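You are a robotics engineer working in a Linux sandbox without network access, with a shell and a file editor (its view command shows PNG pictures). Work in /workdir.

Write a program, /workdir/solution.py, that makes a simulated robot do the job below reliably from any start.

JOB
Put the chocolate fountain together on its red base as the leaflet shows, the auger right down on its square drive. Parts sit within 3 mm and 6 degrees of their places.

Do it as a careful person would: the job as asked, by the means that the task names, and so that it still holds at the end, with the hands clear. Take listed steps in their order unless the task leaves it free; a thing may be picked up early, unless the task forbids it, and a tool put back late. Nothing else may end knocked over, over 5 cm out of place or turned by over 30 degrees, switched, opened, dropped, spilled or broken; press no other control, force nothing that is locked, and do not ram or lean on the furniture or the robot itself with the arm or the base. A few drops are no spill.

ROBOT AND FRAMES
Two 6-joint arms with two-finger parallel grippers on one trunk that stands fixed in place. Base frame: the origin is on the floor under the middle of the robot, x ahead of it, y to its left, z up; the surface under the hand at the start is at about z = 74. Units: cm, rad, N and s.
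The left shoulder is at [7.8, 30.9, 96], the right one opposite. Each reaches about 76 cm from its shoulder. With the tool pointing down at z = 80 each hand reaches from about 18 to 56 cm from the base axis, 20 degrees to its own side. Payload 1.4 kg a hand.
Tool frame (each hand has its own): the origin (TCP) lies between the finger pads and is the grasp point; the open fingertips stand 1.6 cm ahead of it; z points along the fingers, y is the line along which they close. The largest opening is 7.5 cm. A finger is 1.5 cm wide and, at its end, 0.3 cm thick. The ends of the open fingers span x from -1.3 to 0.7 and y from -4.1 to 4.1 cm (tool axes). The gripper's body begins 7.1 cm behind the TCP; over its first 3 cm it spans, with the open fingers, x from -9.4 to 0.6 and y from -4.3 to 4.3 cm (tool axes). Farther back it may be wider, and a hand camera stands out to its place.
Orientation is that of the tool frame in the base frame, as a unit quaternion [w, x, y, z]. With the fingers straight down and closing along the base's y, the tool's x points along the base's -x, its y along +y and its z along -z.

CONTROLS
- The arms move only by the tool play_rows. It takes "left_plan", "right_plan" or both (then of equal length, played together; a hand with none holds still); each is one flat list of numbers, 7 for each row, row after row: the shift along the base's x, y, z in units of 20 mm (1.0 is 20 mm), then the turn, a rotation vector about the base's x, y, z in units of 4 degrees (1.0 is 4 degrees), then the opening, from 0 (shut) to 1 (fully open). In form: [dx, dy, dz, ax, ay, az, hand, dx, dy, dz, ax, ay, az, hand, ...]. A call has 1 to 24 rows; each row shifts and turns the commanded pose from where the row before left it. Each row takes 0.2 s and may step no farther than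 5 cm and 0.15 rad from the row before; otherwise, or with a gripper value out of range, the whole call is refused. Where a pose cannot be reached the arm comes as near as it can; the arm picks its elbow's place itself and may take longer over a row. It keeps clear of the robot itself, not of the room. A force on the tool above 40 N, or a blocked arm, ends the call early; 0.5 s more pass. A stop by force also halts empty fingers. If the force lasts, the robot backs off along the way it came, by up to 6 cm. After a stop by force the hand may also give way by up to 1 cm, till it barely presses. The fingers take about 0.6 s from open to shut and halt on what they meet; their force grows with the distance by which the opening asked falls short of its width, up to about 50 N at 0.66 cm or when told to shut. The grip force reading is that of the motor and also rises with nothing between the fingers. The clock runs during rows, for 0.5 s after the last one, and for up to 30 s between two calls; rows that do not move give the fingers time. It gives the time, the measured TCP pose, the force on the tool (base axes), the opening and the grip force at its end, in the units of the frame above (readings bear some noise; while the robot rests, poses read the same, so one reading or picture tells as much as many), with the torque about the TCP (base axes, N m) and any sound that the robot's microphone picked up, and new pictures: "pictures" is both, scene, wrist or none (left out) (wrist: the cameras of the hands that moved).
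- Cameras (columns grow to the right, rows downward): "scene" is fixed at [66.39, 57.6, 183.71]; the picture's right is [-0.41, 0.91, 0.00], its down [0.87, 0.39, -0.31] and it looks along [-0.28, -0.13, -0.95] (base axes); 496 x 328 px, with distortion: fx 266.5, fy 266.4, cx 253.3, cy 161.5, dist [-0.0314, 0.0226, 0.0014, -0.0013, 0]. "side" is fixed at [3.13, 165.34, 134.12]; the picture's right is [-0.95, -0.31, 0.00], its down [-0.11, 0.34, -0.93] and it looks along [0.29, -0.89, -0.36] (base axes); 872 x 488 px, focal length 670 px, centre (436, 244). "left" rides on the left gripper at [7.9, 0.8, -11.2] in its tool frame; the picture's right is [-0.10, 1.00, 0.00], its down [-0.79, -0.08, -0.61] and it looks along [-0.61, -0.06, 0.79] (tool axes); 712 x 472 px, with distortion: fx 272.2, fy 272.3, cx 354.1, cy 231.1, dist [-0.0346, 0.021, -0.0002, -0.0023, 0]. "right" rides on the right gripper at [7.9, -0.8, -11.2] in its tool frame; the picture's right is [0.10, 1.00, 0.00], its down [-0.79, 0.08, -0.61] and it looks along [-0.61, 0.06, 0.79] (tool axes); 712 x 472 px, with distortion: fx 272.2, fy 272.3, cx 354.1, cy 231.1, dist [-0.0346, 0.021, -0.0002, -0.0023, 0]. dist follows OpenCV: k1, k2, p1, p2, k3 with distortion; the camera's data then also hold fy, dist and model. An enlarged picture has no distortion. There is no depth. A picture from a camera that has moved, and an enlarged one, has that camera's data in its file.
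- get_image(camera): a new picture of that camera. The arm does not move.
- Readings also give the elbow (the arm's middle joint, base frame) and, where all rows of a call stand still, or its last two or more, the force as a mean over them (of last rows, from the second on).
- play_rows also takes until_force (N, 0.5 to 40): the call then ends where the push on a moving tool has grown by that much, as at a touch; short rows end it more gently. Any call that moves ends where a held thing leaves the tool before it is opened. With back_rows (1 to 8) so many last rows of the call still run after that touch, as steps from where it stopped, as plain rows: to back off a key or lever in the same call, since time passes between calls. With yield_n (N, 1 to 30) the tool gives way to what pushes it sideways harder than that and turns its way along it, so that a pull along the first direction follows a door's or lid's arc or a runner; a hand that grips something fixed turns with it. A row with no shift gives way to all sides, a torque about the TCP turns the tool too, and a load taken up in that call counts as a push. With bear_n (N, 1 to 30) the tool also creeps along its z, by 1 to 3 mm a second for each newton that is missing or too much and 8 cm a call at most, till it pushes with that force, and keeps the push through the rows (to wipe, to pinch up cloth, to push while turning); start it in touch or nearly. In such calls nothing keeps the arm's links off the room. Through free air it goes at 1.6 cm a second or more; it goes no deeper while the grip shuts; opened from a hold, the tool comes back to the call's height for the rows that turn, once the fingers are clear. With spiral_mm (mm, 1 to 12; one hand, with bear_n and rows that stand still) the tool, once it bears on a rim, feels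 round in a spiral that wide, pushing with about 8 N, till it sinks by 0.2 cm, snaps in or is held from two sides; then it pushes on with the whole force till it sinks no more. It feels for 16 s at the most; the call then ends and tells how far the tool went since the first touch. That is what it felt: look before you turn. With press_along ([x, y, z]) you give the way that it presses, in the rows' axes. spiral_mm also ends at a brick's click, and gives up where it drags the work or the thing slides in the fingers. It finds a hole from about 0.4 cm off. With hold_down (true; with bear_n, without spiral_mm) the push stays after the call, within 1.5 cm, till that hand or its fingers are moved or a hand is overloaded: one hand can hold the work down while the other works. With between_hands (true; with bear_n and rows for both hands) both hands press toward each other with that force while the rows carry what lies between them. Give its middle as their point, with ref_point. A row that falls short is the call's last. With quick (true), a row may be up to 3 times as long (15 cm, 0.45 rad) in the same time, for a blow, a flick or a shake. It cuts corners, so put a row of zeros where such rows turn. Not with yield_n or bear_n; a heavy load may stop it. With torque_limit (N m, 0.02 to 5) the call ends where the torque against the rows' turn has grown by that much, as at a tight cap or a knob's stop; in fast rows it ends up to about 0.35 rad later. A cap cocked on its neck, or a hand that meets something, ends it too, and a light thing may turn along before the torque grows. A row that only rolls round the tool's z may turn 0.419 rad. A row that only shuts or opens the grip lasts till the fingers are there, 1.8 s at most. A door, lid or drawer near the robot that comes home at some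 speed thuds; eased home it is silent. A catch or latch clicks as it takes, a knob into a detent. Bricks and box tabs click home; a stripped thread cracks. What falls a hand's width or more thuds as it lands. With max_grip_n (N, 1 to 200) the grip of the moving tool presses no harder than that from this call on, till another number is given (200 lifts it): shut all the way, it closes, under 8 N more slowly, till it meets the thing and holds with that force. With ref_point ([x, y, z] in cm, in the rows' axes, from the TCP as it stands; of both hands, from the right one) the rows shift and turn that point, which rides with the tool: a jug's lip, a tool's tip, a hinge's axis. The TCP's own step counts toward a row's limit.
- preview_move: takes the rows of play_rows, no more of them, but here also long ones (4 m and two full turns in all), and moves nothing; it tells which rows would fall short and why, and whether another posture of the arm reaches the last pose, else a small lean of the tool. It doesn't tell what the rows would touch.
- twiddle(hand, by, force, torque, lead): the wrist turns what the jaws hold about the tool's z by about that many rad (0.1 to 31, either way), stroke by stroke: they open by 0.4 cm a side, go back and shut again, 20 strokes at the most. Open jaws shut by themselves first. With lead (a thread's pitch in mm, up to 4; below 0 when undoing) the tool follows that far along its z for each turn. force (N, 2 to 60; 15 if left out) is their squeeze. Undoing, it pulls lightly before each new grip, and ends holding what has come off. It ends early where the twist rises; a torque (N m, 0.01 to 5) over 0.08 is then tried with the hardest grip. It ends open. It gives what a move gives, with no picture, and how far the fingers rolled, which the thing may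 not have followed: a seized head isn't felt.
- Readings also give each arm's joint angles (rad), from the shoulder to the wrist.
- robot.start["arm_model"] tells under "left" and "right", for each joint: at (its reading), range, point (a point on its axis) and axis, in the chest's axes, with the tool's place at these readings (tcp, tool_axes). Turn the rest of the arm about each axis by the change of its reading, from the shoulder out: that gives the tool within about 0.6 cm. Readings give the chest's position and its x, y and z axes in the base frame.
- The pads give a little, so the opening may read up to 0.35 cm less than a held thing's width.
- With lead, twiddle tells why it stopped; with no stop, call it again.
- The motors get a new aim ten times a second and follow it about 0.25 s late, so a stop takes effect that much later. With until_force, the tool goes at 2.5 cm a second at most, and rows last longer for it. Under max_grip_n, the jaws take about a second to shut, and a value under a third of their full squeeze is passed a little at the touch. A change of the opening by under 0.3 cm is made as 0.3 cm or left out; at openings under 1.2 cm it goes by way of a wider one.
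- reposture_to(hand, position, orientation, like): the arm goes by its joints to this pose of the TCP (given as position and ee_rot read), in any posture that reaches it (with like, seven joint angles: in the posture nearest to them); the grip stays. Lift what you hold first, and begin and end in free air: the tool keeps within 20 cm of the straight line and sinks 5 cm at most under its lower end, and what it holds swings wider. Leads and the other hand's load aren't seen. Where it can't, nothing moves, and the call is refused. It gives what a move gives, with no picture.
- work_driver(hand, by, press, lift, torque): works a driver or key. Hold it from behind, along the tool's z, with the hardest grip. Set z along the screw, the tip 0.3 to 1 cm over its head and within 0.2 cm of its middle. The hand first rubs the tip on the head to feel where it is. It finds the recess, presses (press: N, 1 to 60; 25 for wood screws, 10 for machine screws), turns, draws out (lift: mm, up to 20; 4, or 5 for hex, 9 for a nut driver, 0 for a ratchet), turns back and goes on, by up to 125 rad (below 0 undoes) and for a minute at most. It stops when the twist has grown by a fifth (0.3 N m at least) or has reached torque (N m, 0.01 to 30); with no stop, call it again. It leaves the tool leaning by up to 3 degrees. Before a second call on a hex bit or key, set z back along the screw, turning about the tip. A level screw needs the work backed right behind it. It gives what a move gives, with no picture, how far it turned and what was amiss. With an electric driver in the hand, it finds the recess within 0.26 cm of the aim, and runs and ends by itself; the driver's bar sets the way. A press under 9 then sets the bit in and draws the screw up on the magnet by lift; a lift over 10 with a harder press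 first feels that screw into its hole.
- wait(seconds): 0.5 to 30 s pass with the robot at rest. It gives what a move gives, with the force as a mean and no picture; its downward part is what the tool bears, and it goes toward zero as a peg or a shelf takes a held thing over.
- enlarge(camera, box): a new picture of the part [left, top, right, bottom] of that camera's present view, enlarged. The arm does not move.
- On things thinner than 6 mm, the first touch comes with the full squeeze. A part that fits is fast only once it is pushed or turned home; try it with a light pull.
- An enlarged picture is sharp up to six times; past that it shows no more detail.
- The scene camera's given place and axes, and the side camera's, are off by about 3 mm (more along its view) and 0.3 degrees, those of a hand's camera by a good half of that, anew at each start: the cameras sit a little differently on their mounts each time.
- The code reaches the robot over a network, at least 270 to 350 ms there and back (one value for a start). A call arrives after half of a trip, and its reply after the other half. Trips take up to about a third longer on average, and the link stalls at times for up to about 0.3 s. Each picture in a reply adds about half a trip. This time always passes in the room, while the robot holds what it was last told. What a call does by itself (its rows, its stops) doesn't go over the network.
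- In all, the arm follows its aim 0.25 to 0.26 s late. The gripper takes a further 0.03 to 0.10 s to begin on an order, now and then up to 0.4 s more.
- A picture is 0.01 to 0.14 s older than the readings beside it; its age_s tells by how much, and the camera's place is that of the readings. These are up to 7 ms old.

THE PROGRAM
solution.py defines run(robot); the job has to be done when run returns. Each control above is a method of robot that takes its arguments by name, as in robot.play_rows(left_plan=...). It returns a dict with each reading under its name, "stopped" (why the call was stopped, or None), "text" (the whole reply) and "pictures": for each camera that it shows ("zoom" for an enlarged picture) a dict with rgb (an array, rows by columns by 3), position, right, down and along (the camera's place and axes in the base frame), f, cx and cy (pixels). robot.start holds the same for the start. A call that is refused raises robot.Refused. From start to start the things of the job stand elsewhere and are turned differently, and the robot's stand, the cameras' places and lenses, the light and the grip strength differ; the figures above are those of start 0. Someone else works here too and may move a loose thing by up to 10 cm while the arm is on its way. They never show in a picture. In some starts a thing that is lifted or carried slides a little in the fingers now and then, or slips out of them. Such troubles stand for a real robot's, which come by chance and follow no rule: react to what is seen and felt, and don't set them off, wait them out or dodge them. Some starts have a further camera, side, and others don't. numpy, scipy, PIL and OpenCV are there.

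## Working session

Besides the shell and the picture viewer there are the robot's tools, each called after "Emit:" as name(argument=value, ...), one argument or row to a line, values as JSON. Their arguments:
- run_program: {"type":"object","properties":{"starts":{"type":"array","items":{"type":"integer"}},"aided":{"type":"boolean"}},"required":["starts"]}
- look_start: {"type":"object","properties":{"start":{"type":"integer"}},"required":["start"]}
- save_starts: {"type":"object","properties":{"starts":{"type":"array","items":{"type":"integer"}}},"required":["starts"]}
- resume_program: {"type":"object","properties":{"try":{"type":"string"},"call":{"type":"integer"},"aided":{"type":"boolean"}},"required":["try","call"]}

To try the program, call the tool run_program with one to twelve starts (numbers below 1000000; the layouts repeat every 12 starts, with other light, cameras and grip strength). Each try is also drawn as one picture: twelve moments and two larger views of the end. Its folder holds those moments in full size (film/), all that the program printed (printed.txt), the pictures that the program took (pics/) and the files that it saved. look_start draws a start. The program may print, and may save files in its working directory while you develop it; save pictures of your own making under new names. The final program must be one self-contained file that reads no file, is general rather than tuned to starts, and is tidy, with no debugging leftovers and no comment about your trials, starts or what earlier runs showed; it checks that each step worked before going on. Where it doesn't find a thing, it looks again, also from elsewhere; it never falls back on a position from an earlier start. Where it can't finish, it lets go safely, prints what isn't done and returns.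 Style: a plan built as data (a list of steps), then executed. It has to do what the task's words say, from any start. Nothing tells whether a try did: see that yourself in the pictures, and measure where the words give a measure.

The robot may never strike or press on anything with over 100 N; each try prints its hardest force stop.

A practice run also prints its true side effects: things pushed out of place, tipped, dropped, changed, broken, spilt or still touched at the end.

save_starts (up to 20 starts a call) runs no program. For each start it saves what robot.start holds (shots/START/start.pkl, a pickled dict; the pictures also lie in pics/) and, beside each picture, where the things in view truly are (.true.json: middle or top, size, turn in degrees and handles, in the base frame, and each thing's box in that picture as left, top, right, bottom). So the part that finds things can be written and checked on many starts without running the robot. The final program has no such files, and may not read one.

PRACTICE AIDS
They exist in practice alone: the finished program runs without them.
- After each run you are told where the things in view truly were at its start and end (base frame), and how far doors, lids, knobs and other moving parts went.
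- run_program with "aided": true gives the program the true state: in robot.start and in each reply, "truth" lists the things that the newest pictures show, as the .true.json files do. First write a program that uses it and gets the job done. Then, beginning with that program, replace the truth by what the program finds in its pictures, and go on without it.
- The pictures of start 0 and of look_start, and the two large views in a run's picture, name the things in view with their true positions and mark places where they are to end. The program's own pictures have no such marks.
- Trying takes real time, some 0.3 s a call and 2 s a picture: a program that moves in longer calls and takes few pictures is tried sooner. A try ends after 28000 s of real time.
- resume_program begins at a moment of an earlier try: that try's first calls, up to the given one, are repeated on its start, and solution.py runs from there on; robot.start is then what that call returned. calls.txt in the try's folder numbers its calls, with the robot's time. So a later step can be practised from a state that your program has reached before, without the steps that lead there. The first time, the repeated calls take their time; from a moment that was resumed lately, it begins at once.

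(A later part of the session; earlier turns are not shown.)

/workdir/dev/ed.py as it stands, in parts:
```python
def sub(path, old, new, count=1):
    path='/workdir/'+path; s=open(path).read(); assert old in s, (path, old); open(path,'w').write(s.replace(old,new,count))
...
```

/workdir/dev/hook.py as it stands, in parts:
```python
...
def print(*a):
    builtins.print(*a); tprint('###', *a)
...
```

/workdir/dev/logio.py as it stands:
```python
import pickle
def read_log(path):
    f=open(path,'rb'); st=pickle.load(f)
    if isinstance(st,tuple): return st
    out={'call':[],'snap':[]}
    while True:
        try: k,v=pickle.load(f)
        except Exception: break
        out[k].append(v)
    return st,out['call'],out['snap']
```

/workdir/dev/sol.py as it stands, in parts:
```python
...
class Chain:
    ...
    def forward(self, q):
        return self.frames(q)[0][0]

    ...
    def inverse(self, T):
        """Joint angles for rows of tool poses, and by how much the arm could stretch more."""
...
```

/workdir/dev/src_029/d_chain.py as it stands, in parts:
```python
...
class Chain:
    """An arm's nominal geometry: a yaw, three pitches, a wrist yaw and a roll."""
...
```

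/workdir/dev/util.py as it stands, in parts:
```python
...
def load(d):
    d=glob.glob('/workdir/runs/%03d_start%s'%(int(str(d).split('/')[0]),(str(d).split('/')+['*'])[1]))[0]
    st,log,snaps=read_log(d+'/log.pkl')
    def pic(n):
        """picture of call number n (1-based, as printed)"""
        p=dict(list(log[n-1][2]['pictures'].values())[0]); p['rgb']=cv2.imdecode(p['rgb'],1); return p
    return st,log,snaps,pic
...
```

View /workdir/runs/031_start248/film.png

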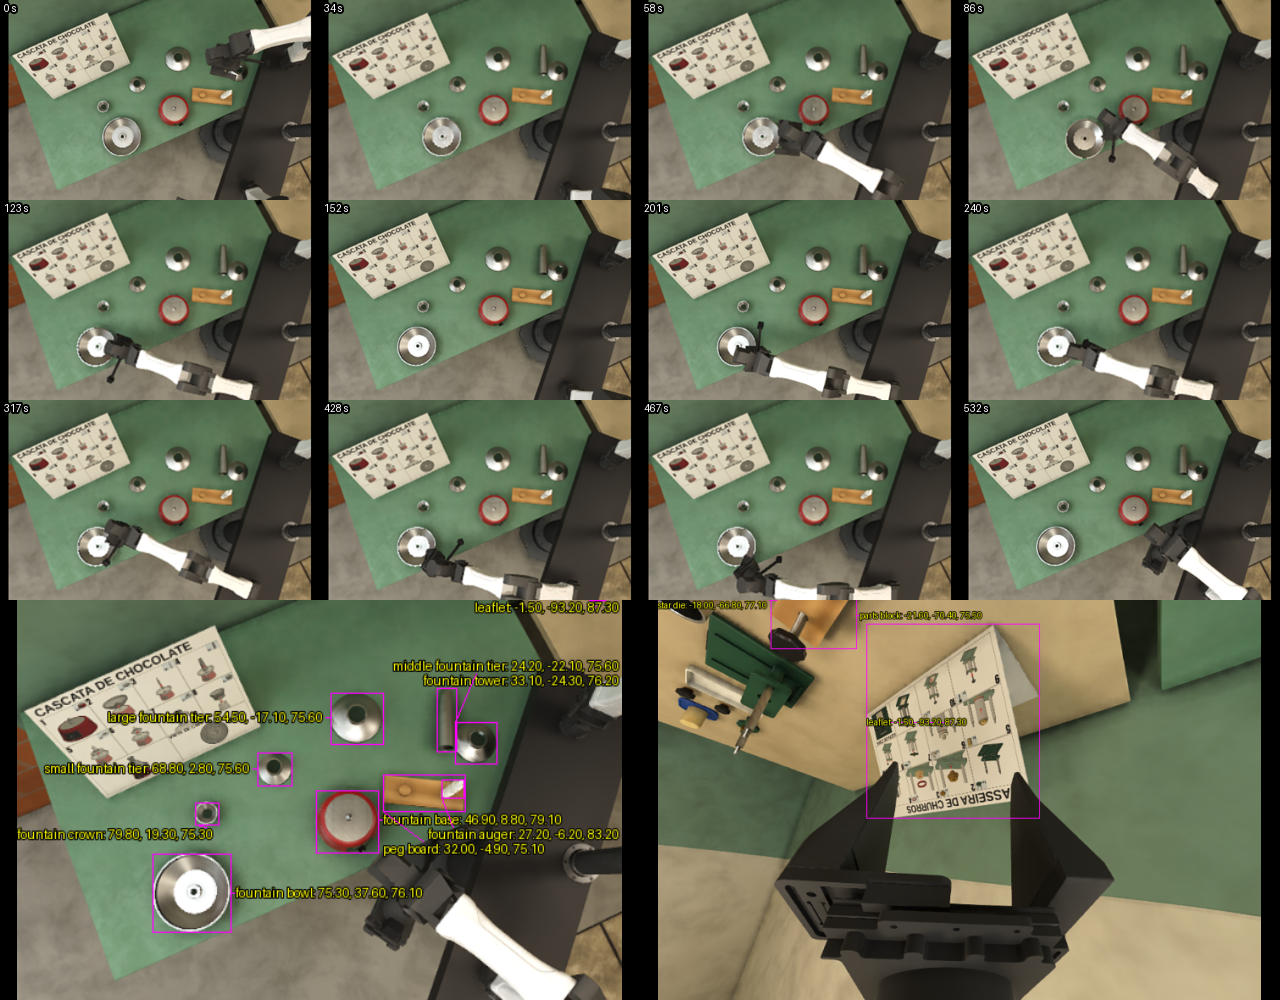

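```bash
cd /workdir && cat src/d_chain.py dev/util.py; cat > dev/an75.py <<'EOF'
from util import *
import pickle
f=open('/workdir/runs/%s/log.pkl'%sys.argv[1],'rb'); start=pickle.load(f); n=0
a,b=int(sys.argv[2]),int(sys.argv[3])
ch=Chain(start,'left'); print(ch.limits.round(2))
while True:
    try: kind,x=pickle.load(f)
    except EOFError: break
    if kind!='call': continue
    n+=1; name,k,r=x
    if a<=n<=b and name=='play_rows':
        rows=np.array(k.get('left_plan') or [0]*7).reshape(-1,7)
        print(n,len(rows),(rows[:,:3].sum(0)*2).round(1),r['left_position'],r['left_joint angles'],r['left_wrist_force'],(r['stopped'] or '')[:50], '|', [l for l in r['text'].splitlines() if 'short' in l or 'reach' in l][:2])
EOF
python3 dev/an75.py 031_start248 46 125
```

```text
# -------------------------------------------------------------- kinematics

JOINTS = [0, 1, 3, 4, 5, 6]


def turn_about(axis, angles):
    return Rotation.from_rotvec(np.multiply.outer(angles, np.eye(3)[axis])).as_matrix()


class Chain:
    """An arm's nominal geometry: a yaw, three pitches, a wrist yaw and a roll."""

    STRAIGHT = np.array([0, 0, np.pi / 2, 0, np.pi / 2, 0])

    def __init__(self, start, side):
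        model = start["arm_model"][side]
        at, points, axes = (np.array(model[k], float)[JOINTS] for k in ("at", "point", "axis"))
        self.limits = np.array(model["range"], float)[JOINTS].T
        link = pose(start["chest position"], np.array(start["chest axes"]).T)
        for i in range(6):
            step = about(points[i], rot(unit(axes[i]) * (self.STRAIGHT[i] - at[i])))
            points[i], axes[i] = apply(link, points[i]), link[:3, :3] @ axes[i]
            link = link @ step
        tool = link @ pose(model["tcp"], np.array(model["tool_axes"]).T)
        wrist = np.array([points[4, 0], points[0, 1], points[5, 2]])
        self.signs = np.sign(axes[np.arange(6), [2, 1, 1, 1, 2, 0]])
        self.hub = np.array([*points[0, :2], points[1, 2]])
        self.links = np.diff([self.hub, *points[1:4], wrist], axis=0) * [1, 0, 1]
        self.square = np.round(tool[:3, :3])
        self.grip = self.square.T @ (tool[:3, 3] - wrist)

    def frames(self, q):
        """Tool poses, and each joint's point and axis, for rows of joint angles."""
        a = (np.atleast_2d(q) - self.STRAIGHT) * self.signs
        R = turn_about(2, a[:, 0])
        points, axes = [np.tile(self.hub, (len(a), 1))], [R[:, :, 2]]
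        for i, axis in zip((1, 2, 3, 4), (1, 1, 1, 2)):
            points.append(points[-1] + R @ self.links[i - 1])
            axes.append(R[:, :, axis])
            R = R @ turn_about(axis, a[:, i])
        points.append(points[-1])
        axes.append(R[:, :, 0])
        R = R @ turn_about(0, a[:, 5]) @ self.square
        T = np.tile(np.eye(4), (len(a), 1, 1))
        T[:, :3, :3], T[:, :3, 3] = R, points[-1] + R @ self.grip
        return T, np.stack(points, 1), np.stack(axes, 1) * self.signs[:, None]

    def forward(self, q):
        return self.frames(q)[0][0]

    def jacobian(self, q):
        T, points, axes = (part[0] for part in self.frames(q))
        return np.vstack([np.cross(axes, T[:3, 3] - points).T, axes.T])

    def inverse(self, T):
        """Joint angles for rows of tool poses, and by how much the arm could stretch more."""
        T = np.reshape(T, (-1, 4, 4))
        wrist = T[:, :3, 3] - T[:, :3, :3] @ self.grip - self.hub
        swivel = np.arctan2(wrist[:, 1], wrist[:, 0])
        M = turn_about(2, -swivel) @ T[:, :3, :3] @ self.square.T
        pitch, side = np.arctan2(-M[:, 2, 0], M[:, 0, 0]), np.arcsin(np.clip(M[:, 1, 0], -1, 1))
        roll = np.arctan2(-M[:, 1, 2], M[:, 1, 1])
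        shoulder, upper, fore, hand = self.links[:, 0] - 1j * self.links[:, 2]
        span = (np.hypot(wrist[:, 0], wrist[:, 1]) - 1j * wrist[:, 2]
                - shoulder - hand * np.exp(1j * pitch))
        cosine = (abs(span) ** 2 + abs(upper) ** 2 - abs(fore) ** 2) / (2 * abs(span) * abs(upper))
        lift = np.angle(span / upper) - np.arccos(np.clip(cosine, -1, 1))
        bend = np.angle((span - upper * np.exp(1j * lift)) / fore)
        a = wrap(np.c_[swivel, lift, bend - lift, pitch - bend, side, roll])
        return a * self.signs + self.STRAIGHT, abs(upper) + abs(fore) - abs(span)


def tool_axes(heading, tilt):
    """Fingers down, then tipped toward the heading; the camera sits on the other side."""
    return rot(heading * UP) @ rot([0, -tilt, 0]) @ np.diag([-1.0, 1, -1])
import sys,pickle,json,time,glob,os
sys.path.insert(0,'/workdir/dev')
from sol import *
from logio import read_log
from PIL import Image
np.set_printoptions(suppress=True,linewidth=200,precision=2)
NAMES={'fountain base':'base','fountain bowl':'bowl','fountain auger':'auger','fountain tower':'tower','large fountain tier':'large','middle fountain tier':'middle','small fountain tier':'small','fountain crown':'crown','peg board':'board'}
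def true_things(lst):
    out={}
    for t in lst:
        n=NAMES.get(t['name'])
        if n and t['tilt']<3: out[n]=pose([*t['centre'][:2],t['foot_top_z'][0]],rot([0,0,t['yaw']*DEG]))@pose([0,0.4*(n=='base'),0])
    return out
def read_pose(r,side):
    q=r[side+'_ee_rot']; return pose(r[side+'_position'],Rotation.from_quat([q[1],q[2],q[3],q[0]]).as_matrix())
def rgb_of(view): return np.clip((view.image/16)**2-12,0,255).astype(np.uint8)
def draw(view,parts,im=None,col=(255,0,255),k=1,others=()):
    if im is None: im=cv2.resize(rgb_of(view),None,fx=k,fy=k,interpolation=cv2.INTER_CUBIC)
    if parts:
        p,_=outline(view,parts,others,most=3000)
        for a in (view.project(p)+.5)*k-.5: cv2.circle(im,tuple((a*16).astype(int)),8,col,-1,cv2.LINE_AA,4)
    return im
def tile(ims,out,cols=2,scale=1):
    H=max(i.shape[0] for i in ims);W=max(i.shape[1] for i in ims);M=np.zeros((H*((len(ims)+cols-1)//cols),W*cols,3),np.uint8)
    for k,i in enumerate(ims): M[k//cols*H:k//cols*H+i.shape[0],k%cols*W:k%cols*W+i.shape[1]]=i
    if scale!=1: M=cv2.resize(M,None,fx=scale,fy=scale,interpolation=cv2.INTER_AREA)
    Image.fromarray(M).save(out)
def start_of(i):
    s=pickle.load(open(f'/workdir/shots/{i}/start.pkl','rb')); L={}
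    for f in glob.glob(f'/workdir/shots/{i}/pics/*.true.json'):
        for t in json.load(open(f))['things']: L[t['name']]=t
    s['truth']=list(L.values()); return s
class Stub:
    def __init__(s,start): s.start=start
def load(d):
    d=glob.glob('/workdir/runs/%03d_start%s'%(int(str(d).split('/')[0]),(str(d).split('/')+['*'])[1]))[0]
    st,log,snaps=read_log(d+'/log.pkl')
    def pic(n):
        """picture of call number n (1-based, as printed)"""
        p=dict(list(log[n-1][2]['pictures'].values())[0]); p['rgb']=cv2.imdecode(p['rgb'],1); return p
    return st,log,snaps,pic
def world_at(st,snap):
    w=World(Stub(st)); w.poses.update(snap['poses']); w.doubt=snap['doubt'].copy(); w.fountain=list(snap['fountain'])
    for a,d in zip(w.arms,snap['arms']): a.__dict__.update({k:copy(v) for k,v in d.items()})
    return w
def paint(view,parts,others=(),k=2,width=.7):
    im=cv2.resize(rgb_of(view),None,fx=k,fy=k,interpolation=cv2.INTER_CUBIC)
    p,t=outline(view,parts,others); px,n=in_picture(view,p,t); o,s=view.find_edges(px,n,2); l=(s*np.exp(-.5*(o/width)**2)).max(1)
    for a,v in zip((px+.5)*k-.5,l): cv2.circle(im,tuple((a*16).astype(int)),12,(int(255*(1-v)),0,int(255*v)),-1,cv2.LINE_AA,4)
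    return im
[[-2.58 -1.54  0.03 -1.54  0.03 -2.06]
 [ 3.02  2.06  3.05  1.54  3.11  2.06]]
47 1 [ 0.6 -0.1  0.2] [57.2, 26.4, 77.91] [0.229, 0.911, 0.0, 1.417, 0.452, 1.836, -1.063] [-5.8, 2.0, 1.0]  | []
48 1 [-0.6 -0.6 -0.1] [56.97, 26.18, 77.87] [0.234, 0.911, 0.0, 1.417, 0.463, 1.834, -1.065] [-4.5, 2.1, 0.8]  | []
49 2 [0. 0. 0.] [56.58, 26.28, 77.62] [0.234, 0.915, 0.0, 1.417, 0.478, 1.836, -1.068] [-2.1, 2.0, 0.0]  | []
50 7 [ 0.1 -0.   3.8] [55.48, 26.42, 78.83] [0.236, 0.89, 0.0, 1.4, 0.578, 1.836, -1.066] [-0.1, 0.6, -4.2]  | []
53 18 [ 9.1  7.9 -1.6] [63.59, 33.5, 76.14] [0.07, 1.485, 0.0, 0.309, 1.098, 1.792, -1.094] [0.4, -0.8, -3.7]  | []
54 13 [1.  0.3 0.3] [68.39, 33.73, 82.34] [0.068, 1.426, 0.0, 0.253, 0.97, 1.826, -1.098] [-2.3, -1.9, 5.5]  | []
55 1 [ 1.6 -0.2  2.8] [69.78, 33.62, 86.1] [0.068, 1.368, 0.0, 0.255, 0.934, 1.826, -1.096] [-2.9, -0.9, 6.6]  | []
56 2 [0. 0. 0.] [70.99, 33.56, 87.92] [0.073, 1.372, 0.0, 0.215, 0.897, 1.845, -1.1] [1.5, -1.5, 7.4]  | []
57 9 [-0.6 -2.2  9.9] [67.31, 31.99, 87.25] [0.106, 1.358, 0.0, 0.202, 1.091, 1.868, -1.052] [4.5, 0.3, 4.5] stopped in row 9 (left hand): the arm was blocked; | []
58 2 [0. 0. 0.] [60.49, 32.81, 77.02] [0.112, 1.442, 0.0, 0.382, 1.201, 1.894, -1.058] [-17.7, 1.3, 0.1] stopped in row 2 (left hand): the arm was blocked; | []
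59 2 [0. 0. 0.] [59.69, 32.93, 75.59] [0.112, 1.506, 0.0, 0.305, 1.255, 1.892, -1.056] [5.3, -0.9, -3.3]  | []
60 8 [3.9 5.2 6.2] [65.06, 37.88, 83.48] [-0.072, 0.984, 0.0, 1.045, 0.656, 1.522, -1.634] [13.4, 0.6, -1.6]  | []
70 6 [ 1.5 -0.9 -3.8] [66.2, 37.23, 80.81] [-0.061, 1.075, 0.0, 0.979, 0.635, 1.522, -1.634] [-4.7, -0.4, 0.3]  | []
73 7 [ 0.5  0.  -2.2] [67.13, 37.15, 79.14] [-0.056, 1.147, 0.0, 0.909, 0.627, 1.534, -1.621] [-5.8, 0.0, 2.4]  | []
74 6 [-1.4  0.  -1.5] [67.02, 37.18, 78.99] [-0.052, 1.145, 0.0, 0.92, 0.621, 1.546, -1.628] [-6.5, -0.6, 3.4]  | []
75 5 [-0.5  0.8 -0.6] [66.6, 37.52, 78.61] [-0.058, 1.145, 0.0, 0.934, 0.621, 1.55, -1.63] [-6.2, -0.8, 4.0]  | []
76 5 [-0.3  0.  -0.4] [66.31, 37.57, 78.26] [-0.058, 1.145, 0.0, 0.942, 0.623, 1.552, -1.63] [-0.4, -0.4, 4.7]  | []
79 2 [0. 0. 0.] [66.23, 37.63, 78.13] [-0.059, 1.147, 0.0, 0.944, 0.623, 1.552, -1.63] [-1.9, -1.1, 3.7]  | []
80 8 [-1.3 -0.1  7.1] [63.55, 37.78, 81.59] [-0.068, 0.997, 0.0, 1.075, 0.682, 1.538, -1.634] [1.2, -1.2, -0.9]  | []
81 20 [-31.5  25.4  14.4] [32.35, 63.56, 96.58] [-0.846, 0.424, 0.0, 1.37, 1.026, 1.545, -0.744] [7.4, 6.4, 2.3]  | []
82 19 [-27.9  -5.3  14.5] [4.44, 58.29, 111.04] [-1.583, -0.18, 0.0, 1.503, 1.271, 1.662, 0.061] [-0.4, 3.5, 1.7]  | []
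85 2 [0. 0. 0.] [4.42, 58.3, 111.07] [-1.583, -0.18, 0.0, 1.503, 1.271, 1.662, 0.061] [0.3, 1.4, -1.2]  | []
86 20 [ 31.8   4.1 -15.2] [35.48, 61.99, 96.62] [-0.829, 0.541, 0.0, 1.176, 1.206, 1.775, 0.937] [-3.9, -2.0, 0.1]  | []
87 20 [ 28.3 -29.2 -14.9] [64.22, 32.93, 82.12] [-0.087, 1.15, 0.0, 0.709, 1.037, 1.698, 1.81] [5.6, 1.8, 1.0]  | []
91 6 [ 0.9  1.6 -4. ] [65.41, 34.06, 78.11] [-0.106, 1.299, 0.0, 0.574, 1.023, 1.691, 1.798] [5.6, 0.2, 0.2]  | []
95 6 [ 0.8  0.5 -1.8] [65.88, 34.37, 79.71] [-0.11, 1.414, 0.0, 0.274, 1.208, 1.695, 1.796] [-0.2, -0.3, -0.5]  | ["left hand out of reach, approached as far as the arm can: row 1 (row 1: the arm can't take that pose from this posture; short by 0.8 cm and 0.0 rad)"]
96 6 [0.8 0.2 2.4] [67.07, 34.53, 82.96] [-0.11, 1.356, 0.0, 0.284, 1.183, 1.695, 1.794] [-3.9, -0.3, 2.2]  | ["left hand out of reach, approached as far as the arm can: row 1 (row 1: the arm can't take that pose from this posture; short by 3.8 cm and 0.017 rad)"]
97 10 [-0.7  0.1 -2.2] [67.11, 34.56, 83.74] [-0.11, 1.347, 0.0, 0.276, 1.194, 1.696, 1.794] [-2.1, -1.2, 2.4]  | ["left hand out of reach, approached as far as the arm can: row 1 (row 1: the arm can't take that pose from this posture; short by 1.8 cm and 0.0 rad)"]
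98 11 [0.1 0.1 0.2] [66.15, 34.48, 82.84] [-0.11, 1.358, 0.0, 0.276, 1.23, 1.696, 1.794] [-1.1, 0.8, -0.3]  | ["left hand out of reach, approached as far as the arm can: row 1 (row 1: the arm can't take that pose from this posture; short by 3.1 cm and 0.017 rad)"]
102 11 [-1.4 -0.1  1.9] [66.43, 34.53, 83.99] [-0.11, 1.349, 0.0, 0.253, 1.241, 1.696, 1.794] [-0.6, 0.3, -0.7]  | ["left hand out of reach, approached as far as the arm can: row 1 (row 1: the arm can't take that pose from this posture; short by 3.1 cm and 0.017 rad)"]
103 11 [0.  0.1 0.2] [65.61, 34.44, 82.84] [-0.11, 1.377, 0.0, 0.229, 1.279, 1.696, 1.794] [0.1, 0.2, -4.5]  | ["left hand out of reach, approached as far as the arm can: row 1 (row 1: the arm can't take that pose from this posture; short by 3.1 cm and 0.0 rad)"]
104 10 [0.  0.1 0.2] [65.28, 34.42, 82.9] [-0.112, 1.363, 0.0, 0.248, 1.286, 1.696, 1.794] [0.6, 0.1, -4.6]  | ["left hand out of reach, approached as far as the arm can: row 1 (row 1: the arm can't take that pose from this posture; short by 2.7 cm and 0.017 rad)"]
105 10 [0.  0.1 0.1] [65.28, 34.38, 83.39] [-0.11, 1.346, 0.0, 0.265, 1.281, 1.696, 1.794] [2.3, -0.3, -3.5]  | ["left hand out of reach, approached as far as the arm can: row 1 (row 1: the arm can't take that pose from this posture; short by 2.6 cm and 0.017 rad)"]
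109 11 [ 0.8  0.3 -2.3] [65.15, 34.42, 83.09] [-0.11, 1.349, 0.0, 0.271, 1.283, 1.698, 1.794] [2.9, 0.6, -2.6]  | ["left hand out of reach, approached as far as the arm can: row 1 (row 1: the arm can't take that pose from this posture; short by 3.0 cm and 0.017 rad)"]
110 10 [0.1 0.2 0.2] [65.59, 34.47, 84.66] [-0.11, 1.316, 0.0, 0.283, 1.269, 1.698, 1.794] [3.1, 1.4, -2.3]  | ["left hand out of reach, approached as far as the arm can: row 1 (row 1: the arm can't take that pose from this posture; short by 3.7 cm and 0.0 rad)"]
111 12 [0.1 0.2 0.3] [65.47, 34.49, 85.22] [-0.112, 1.293, 0.0, 0.307, 1.267, 1.698, 1.794] [2.9, 0.2, -1.1]  | ["left hand out of reach, approached as far as the arm can: row 1 (row 1: the arm can't take that pose from this posture; short by 4.3 cm and 0.0 rad)"]
112 13 [0.1 0.2 0.3] [65.78, 34.52, 86.15] [-0.112, 1.272, 0.0, 0.321, 1.253, 1.698, 1.794] [-5.3, -0.8, -0.2]  | ["left hand out of reach, approached as far as the arm can: row 1 (row 1: the arm can't take that pose from this posture; short by 2.8 cm and 0.0 rad)"]
113 2 [0. 0. 0.] [66.48, 34.58, 88.2] [-0.112, 1.255, 0.0, 0.29, 1.251, 1.698, 1.794] [-3.9, -1.7, 1.6]  | []
114 2 [0. 0. 0.] [65.42, 34.42, 85.55] [-0.11, 1.3, 0.0, 0.281, 1.286, 1.696, 1.794] [0.2, 1.0, -1.7]  | []
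115 8 [-1.3 -3.4  7.4] [65.44, 34.42, 85.58] [-0.11, 1.3, 0.0, 0.281, 1.286, 1.696, 1.794] [0.6, 0.1, -1.3]  | ["left hand out of reach, approached as far as the arm can: row 1 (row 1: the arm can't take that pose from this posture; short by 2.2 cm and 0.035 rad)"]
116 2 [0. 0. 0.] [65.47, 34.4, 85.64] [-0.11, 1.299, 0.0, 0.281, 1.286, 1.696, 1.794] [0.8, 0.2, -1.7]  | []
117 6 [-0.8  4.6  0.3] [65.92, 34.54, 85.94] [-0.112, 1.314, 0.0, 0.244, 1.286, 1.696, 1.794] [1.6, -0.6, -3.0]  | ["left hand out of reach, approached as far as the arm can: row 1 (row 1: the arm can't take that pose from this posture; short by 2.3 cm and 0.017 rad)"]
122 9 [ 1.2  0.5 -5.3] [65.82, 34.47, 86.6] [-0.11, 1.248, 0.0, 0.356, 1.236, 1.698, 1.798] [7.6, 0.8, 0.3]  | ["left hand out of reach, approached as far as the arm can: row 1 (row 1: the arm can't take that pose from this posture; short by 2.1 cm and 0.087 rad)"]
125 2 [0. 0. 0.] [65.91, 34.45, 86.55] [-0.11, 1.248, 0.0, 0.358, 1.23, 1.698, 1.798] [6.8, 0.7, -0.9]  | []
```

```bash
cd /workdir && cat > dev/an76.py <<'EOF'
from util import *
import re
for d in sorted(glob.glob('/workdir/runs/%s_start*'%sys.argv[1])):
    f=open(d+'/log.pkl','rb'); start=pickle.load(f); n=0; out=[]; mins=9
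    while True:
        try: kind,x=pickle.load(f)
        except Exception: break
        if kind!='call': continue
        n+=1; name,k,r=x
        if name=='play_rows':
            side='left' if 'left_plan' in k else 'right'
            e=r[side+'_joint angles'][3]; mins=min(mins,e)
            m=re.findall(r'short by ([\d.]+) cm and ([\d.]+)',r['text'])
            if m or 'out of reach' in r['text'] or 'blocked' in r['text']: out.append((n,e,m[:3],'blocked' in r['text']))
    if out or mins<0.5: print(d[-14:],mins,out[:8])
EOF
for r in 023 024 025 027 028 029 031; do python3 dev/an76.py $r; done 2>&1 | cut -c1-330; python3 - <<'EOF'
import sys; sys.path.insert(0,'/workdir/dev')
from util import *
st,log,snaps,pic=load('31/248')
ch=Chain(st,'left'); print(ch.links, ch.signs, ch.grip)
for e in np.arange(0.1,0.7,0.05):
    q=np.array([0,1.3,e,1.2,1.57,0]); print(round(e,2), ch.inverse(ch.forward(q))[1].round(3), ch.inverse(ch.forward(q))[0][0].round(2))
print(log[94][2]['text'][:900]); print(log[56][2]['text'][:600])
EOF
```

```text
s/023_start176 0.644 [(336, 1.634, [('2.3', '0.052')], False)]
ns/023_start90 0.419 []
ns/023_start93 0.436 []
s/024_start105 0.394 []
s/024_start106 0.295 []
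s/025_start108 0.459 []
s/025_start113 0.321 []
s/025_start117 0.401 []
s/027_start137 0.272 []
s/027_start138 0.309 []
s/027_start142 0.415 []
s/029_start161 0.358 []
s/029_start165 0.339 []
s/031_start166 0.257 []
s/031_start167 0.213 []
s/031_start171 0.271 []
s/031_start175 0.346 []
s/031_start248 0.202 [(57, 0.202, [], True), (58, 0.382, [], True), (95, 0.274, [('0.8', '0.0')], False), (96, 0.284, [('3.8', '0.017')], False), (97, 0.276, [('1.8', '0.0')], False), (98, 0.276, [('3.1', '0.017')], False), (102, 0.253, [('3.1', '0.017')], False), (103, 0.229, [('3.1', '0.0')], False)]
[[ 2.   -0.    0.  ]
 [ 0.   -0.   26.4 ]
 [24.5   0.    5.99]
 [ 7.4  -0.   -0.01]] [-1.  1.  1.  1.  1. -1.] [ 4.4   0.01 16.63]
0.1 [0.13] [0.   1.16 0.38 1.06 1.57 0.  ]
0.15 [0.05] [0.   1.21 0.33 1.11 1.57 0.  ]
0.2 [0.01] [0.   1.26 0.28 1.16 1.57 0.  ]
0.25 [0.] [0.   1.3  0.25 1.2  1.57 0.  ]
0.3 [0.02] [0.   1.3  0.3  1.2  1.57 0.  ]
0.35 [0.08] [0.   1.3  0.35 1.2  1.57 0.  ]
0.4 [0.17] [0.   1.3  0.4  1.2  1.57 0.  ]
0.45 [0.28] [0.   1.3  0.45 1.2  1.57 0.  ]
0.5 [0.43] [0.   1.3  0.5  1.2  1.57 0.  ]
0.55 [0.62] [0.   1.3  0.55 1.2  1.57 0.  ]
0.6 [0.83] [0.   1.3  0.6  1.2  1.57 0.  ]
0.65 [1.08] [0.   1.3  0.65 1.2  1.57 0.  ]
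time_s: 174.6
left_position: [65.88, 34.37, 79.71]
left_ee_rot: [-0.127, 0.812, -0.568, 0.05]
left_wrist_force: [-0.2, -0.3, -0.5]
left_moment: [-0.03, 0.0, 0.02]
left_width: 2.18
left_gripper_force: 0.0
left_joint angles: [-0.11, 1.414, 0.0, 0.274, 1.208, 1.695, 1.796]
left_elbow: [33.9, 33.1, 100.11]
left hand out of reach, approached as far as the arm can: row 1 (row 1: the arm can't take that pose from this posture; short by 0.8 cm and 0.0 rad)
right_position: [3.36, -59.89, 111.13]
right_ee_rot: [0.209, 0.7, 0.644, -0.227]
right_wrist_force: [0.3, -1.0, 0.8]
right_moment: [0.01, -0.03, 0.02]
right_width: 7.5
right_gripper_force: 0.0
right_joint angles: [-1.662, -0.194, 0.0, 1.541, 1.168, 1.567, -0.005]
right_elbow: [6.3, -26.9, 121.9]
left joints allow a turn about the tool's z of: [0.0, 0.0]
chest position: [0.01, -0.01, 95.99]
chest axes: [[1.0, 0.0, 0.0], [0.0, 1.0, 0.0], [0.0, 0
time_s: 101.7
left_position: [67.31, 31.99, 87.25]
left_ee_rot: [0.148, 0.495, 0.822, 0.237]
left_wrist_force: [4.5, 0.3, 4.5]
left_moment: [0.0, -0.1, 0.02]
left_width: 2.18
left_gripper_force: 0.1
left_joint angles: [0.106, 1.358, 0.0, 0.202, 1.091, 1.868, -1.052]
left_elbow: [33.59, 27.0, 101.61]
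right_position: [3.36, -59.89, 111.12]
right_ee_rot: [0.209, 0.7, 0.644, -0.227]
right_wrist_force: [0.9, -0.2, 0.7]
right_moment: [-0.01, 0.04, -0.03]
right_width: 7.5
right_gripper_force: 0.1
right_joint angles: [-1.66, -0.194, 0.0, 1.541, 1.168, 1.567, -0.005]
right_elbow: [6.3, -26.9, 121.9]
le
```

```bash
cd /workdir && PYTHONPATH=dev:$PYTHONPATH python3 - <<'EOF'
from ed import *
sub('src/d_chain.py', '''np.arccos(np.clip(cosine, -1, 1))
        bend''', '''np.arccos(np.clip(cosine, -1, self.NEARLY_STRAIGHT))
        bend''')
sub('src/d_chain.py', '''np.pi / 2, 0, np.pi / 2, 0])
''', '''np.pi / 2, 0, np.pi / 2, 0])
    NEARLY_STRAIGHT = 0.999  # An elbow that is stretched any farther may flip over.
''')
sub('src/d_chain.py', 'STRAIGHT = np.array', 'SQUARE = np.array')
sub('src/d_chain.py', 'self.STRAIGHT', 'self.SQUARE', 3)
EOF
grep -n "STRAIGHT\|SQUARE\|square" src/d_chain.py
```

```text
15:    SQUARE = np.array([0, 0, np.pi / 2, 0, np.pi / 2, 0])
16:    NEARLY_STRAIGHT = 0.999  # An elbow that is stretched any farther may flip over.
24:            step = about(points[i], rot(unit(axes[i]) * (self.SQUARE[i] - at[i])))
32:        self.square = np.round(tool[:3, :3])
33:        self.grip = self.square.T @ (tool[:3, 3] - wrist)
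37:        a = (np.atleast_2d(q) - self.SQUARE) * self.signs
46:        R = R @ turn_about(0, a[:, 5]) @ self.square
63:        M = turn_about(2, -swivel) @ T[:, :3, :3] @ self.square.T
70:        lift = np.angle(span / upper) - np.arccos(np.clip(cosine, -1, self.NEARLY_STRAIGHT))
73:        return a * self.signs + self.SQUARE, abs(upper) + abs(fore) - abs(span)
```

```bash
cd /workdir && sed -i 's/\bSQUARE\b/LEVEL/g' src/d_chain.py && python3 build.py dev/hook.py && python3 dev/plantest.py 0 2 7 8 2>&1 | tail -30
```

```text
0 3s [stage crown l t38 w0.65 h-101 c7.9 -> [53. 39.] lean 0] | bowl: l t38 w3.3 h-2 c1.5 | auger: l t32 w1.04 h21 c0.5 | tower: l t45 w3.8 h45 c1.1 | large: l t54 w5.1 h54 c1.7 | middle: l t45 w4.6 h-2 c0.8 | small: l t45 w4.1 h19 c0.8 | crown: l t42 w5.4 h-1 c0.3
2 4s [stage crown l t44 w0.65 h-102 c9.5 -> [50. -6.] lean 0] | bowl: l t38 w3.3 h2 c1.6 | auger: l t32 w1.04 h0 c0.5 | tower: l t45 w3.8 h5 c0.7 | large: r t54 w5.1 h-19 c0.9 | middle: l t45 w4.6 h5 c0.9 | small: r t52 w4.1 h6 c1.2 | crown: r t48 w5.4 h11 c0.8
7 4s bowl: l t38 w3.3 h-0 c1.6 | [stage crown l t50 w0.65 h-96 c9.9 -> [62. 33.] lean 0] | auger: l t32 w1.04 h-1 c0.7 | tower: l t45 w3.8 h-3 c0.8 | large: l t54 w5.1 h2 c0.8 | middle: l t52 w4.6 h-4 c1.2 | small: r t56 w4.1 h-4 c1.9 | crown: l t42 w5.4 h-3 c0.4
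8 3s [stage crown l t60 w0.65 h-80 c13.1 -> [53. 24.] lean 0] | bowl: l t38 w3.3 h5 c1.6 | auger: l t32 w1.04 h-4 c0.5 | tower: r t57 w3.8 h-78 c1.8 | large: r t54 w5.1 h4 c0.8 | middle: l t45 w4.6 h-13 c0.8 | small: r t60 w4.1 h-4 c2.1 | crown: l t42 w5.4 h-33 c0.6
```

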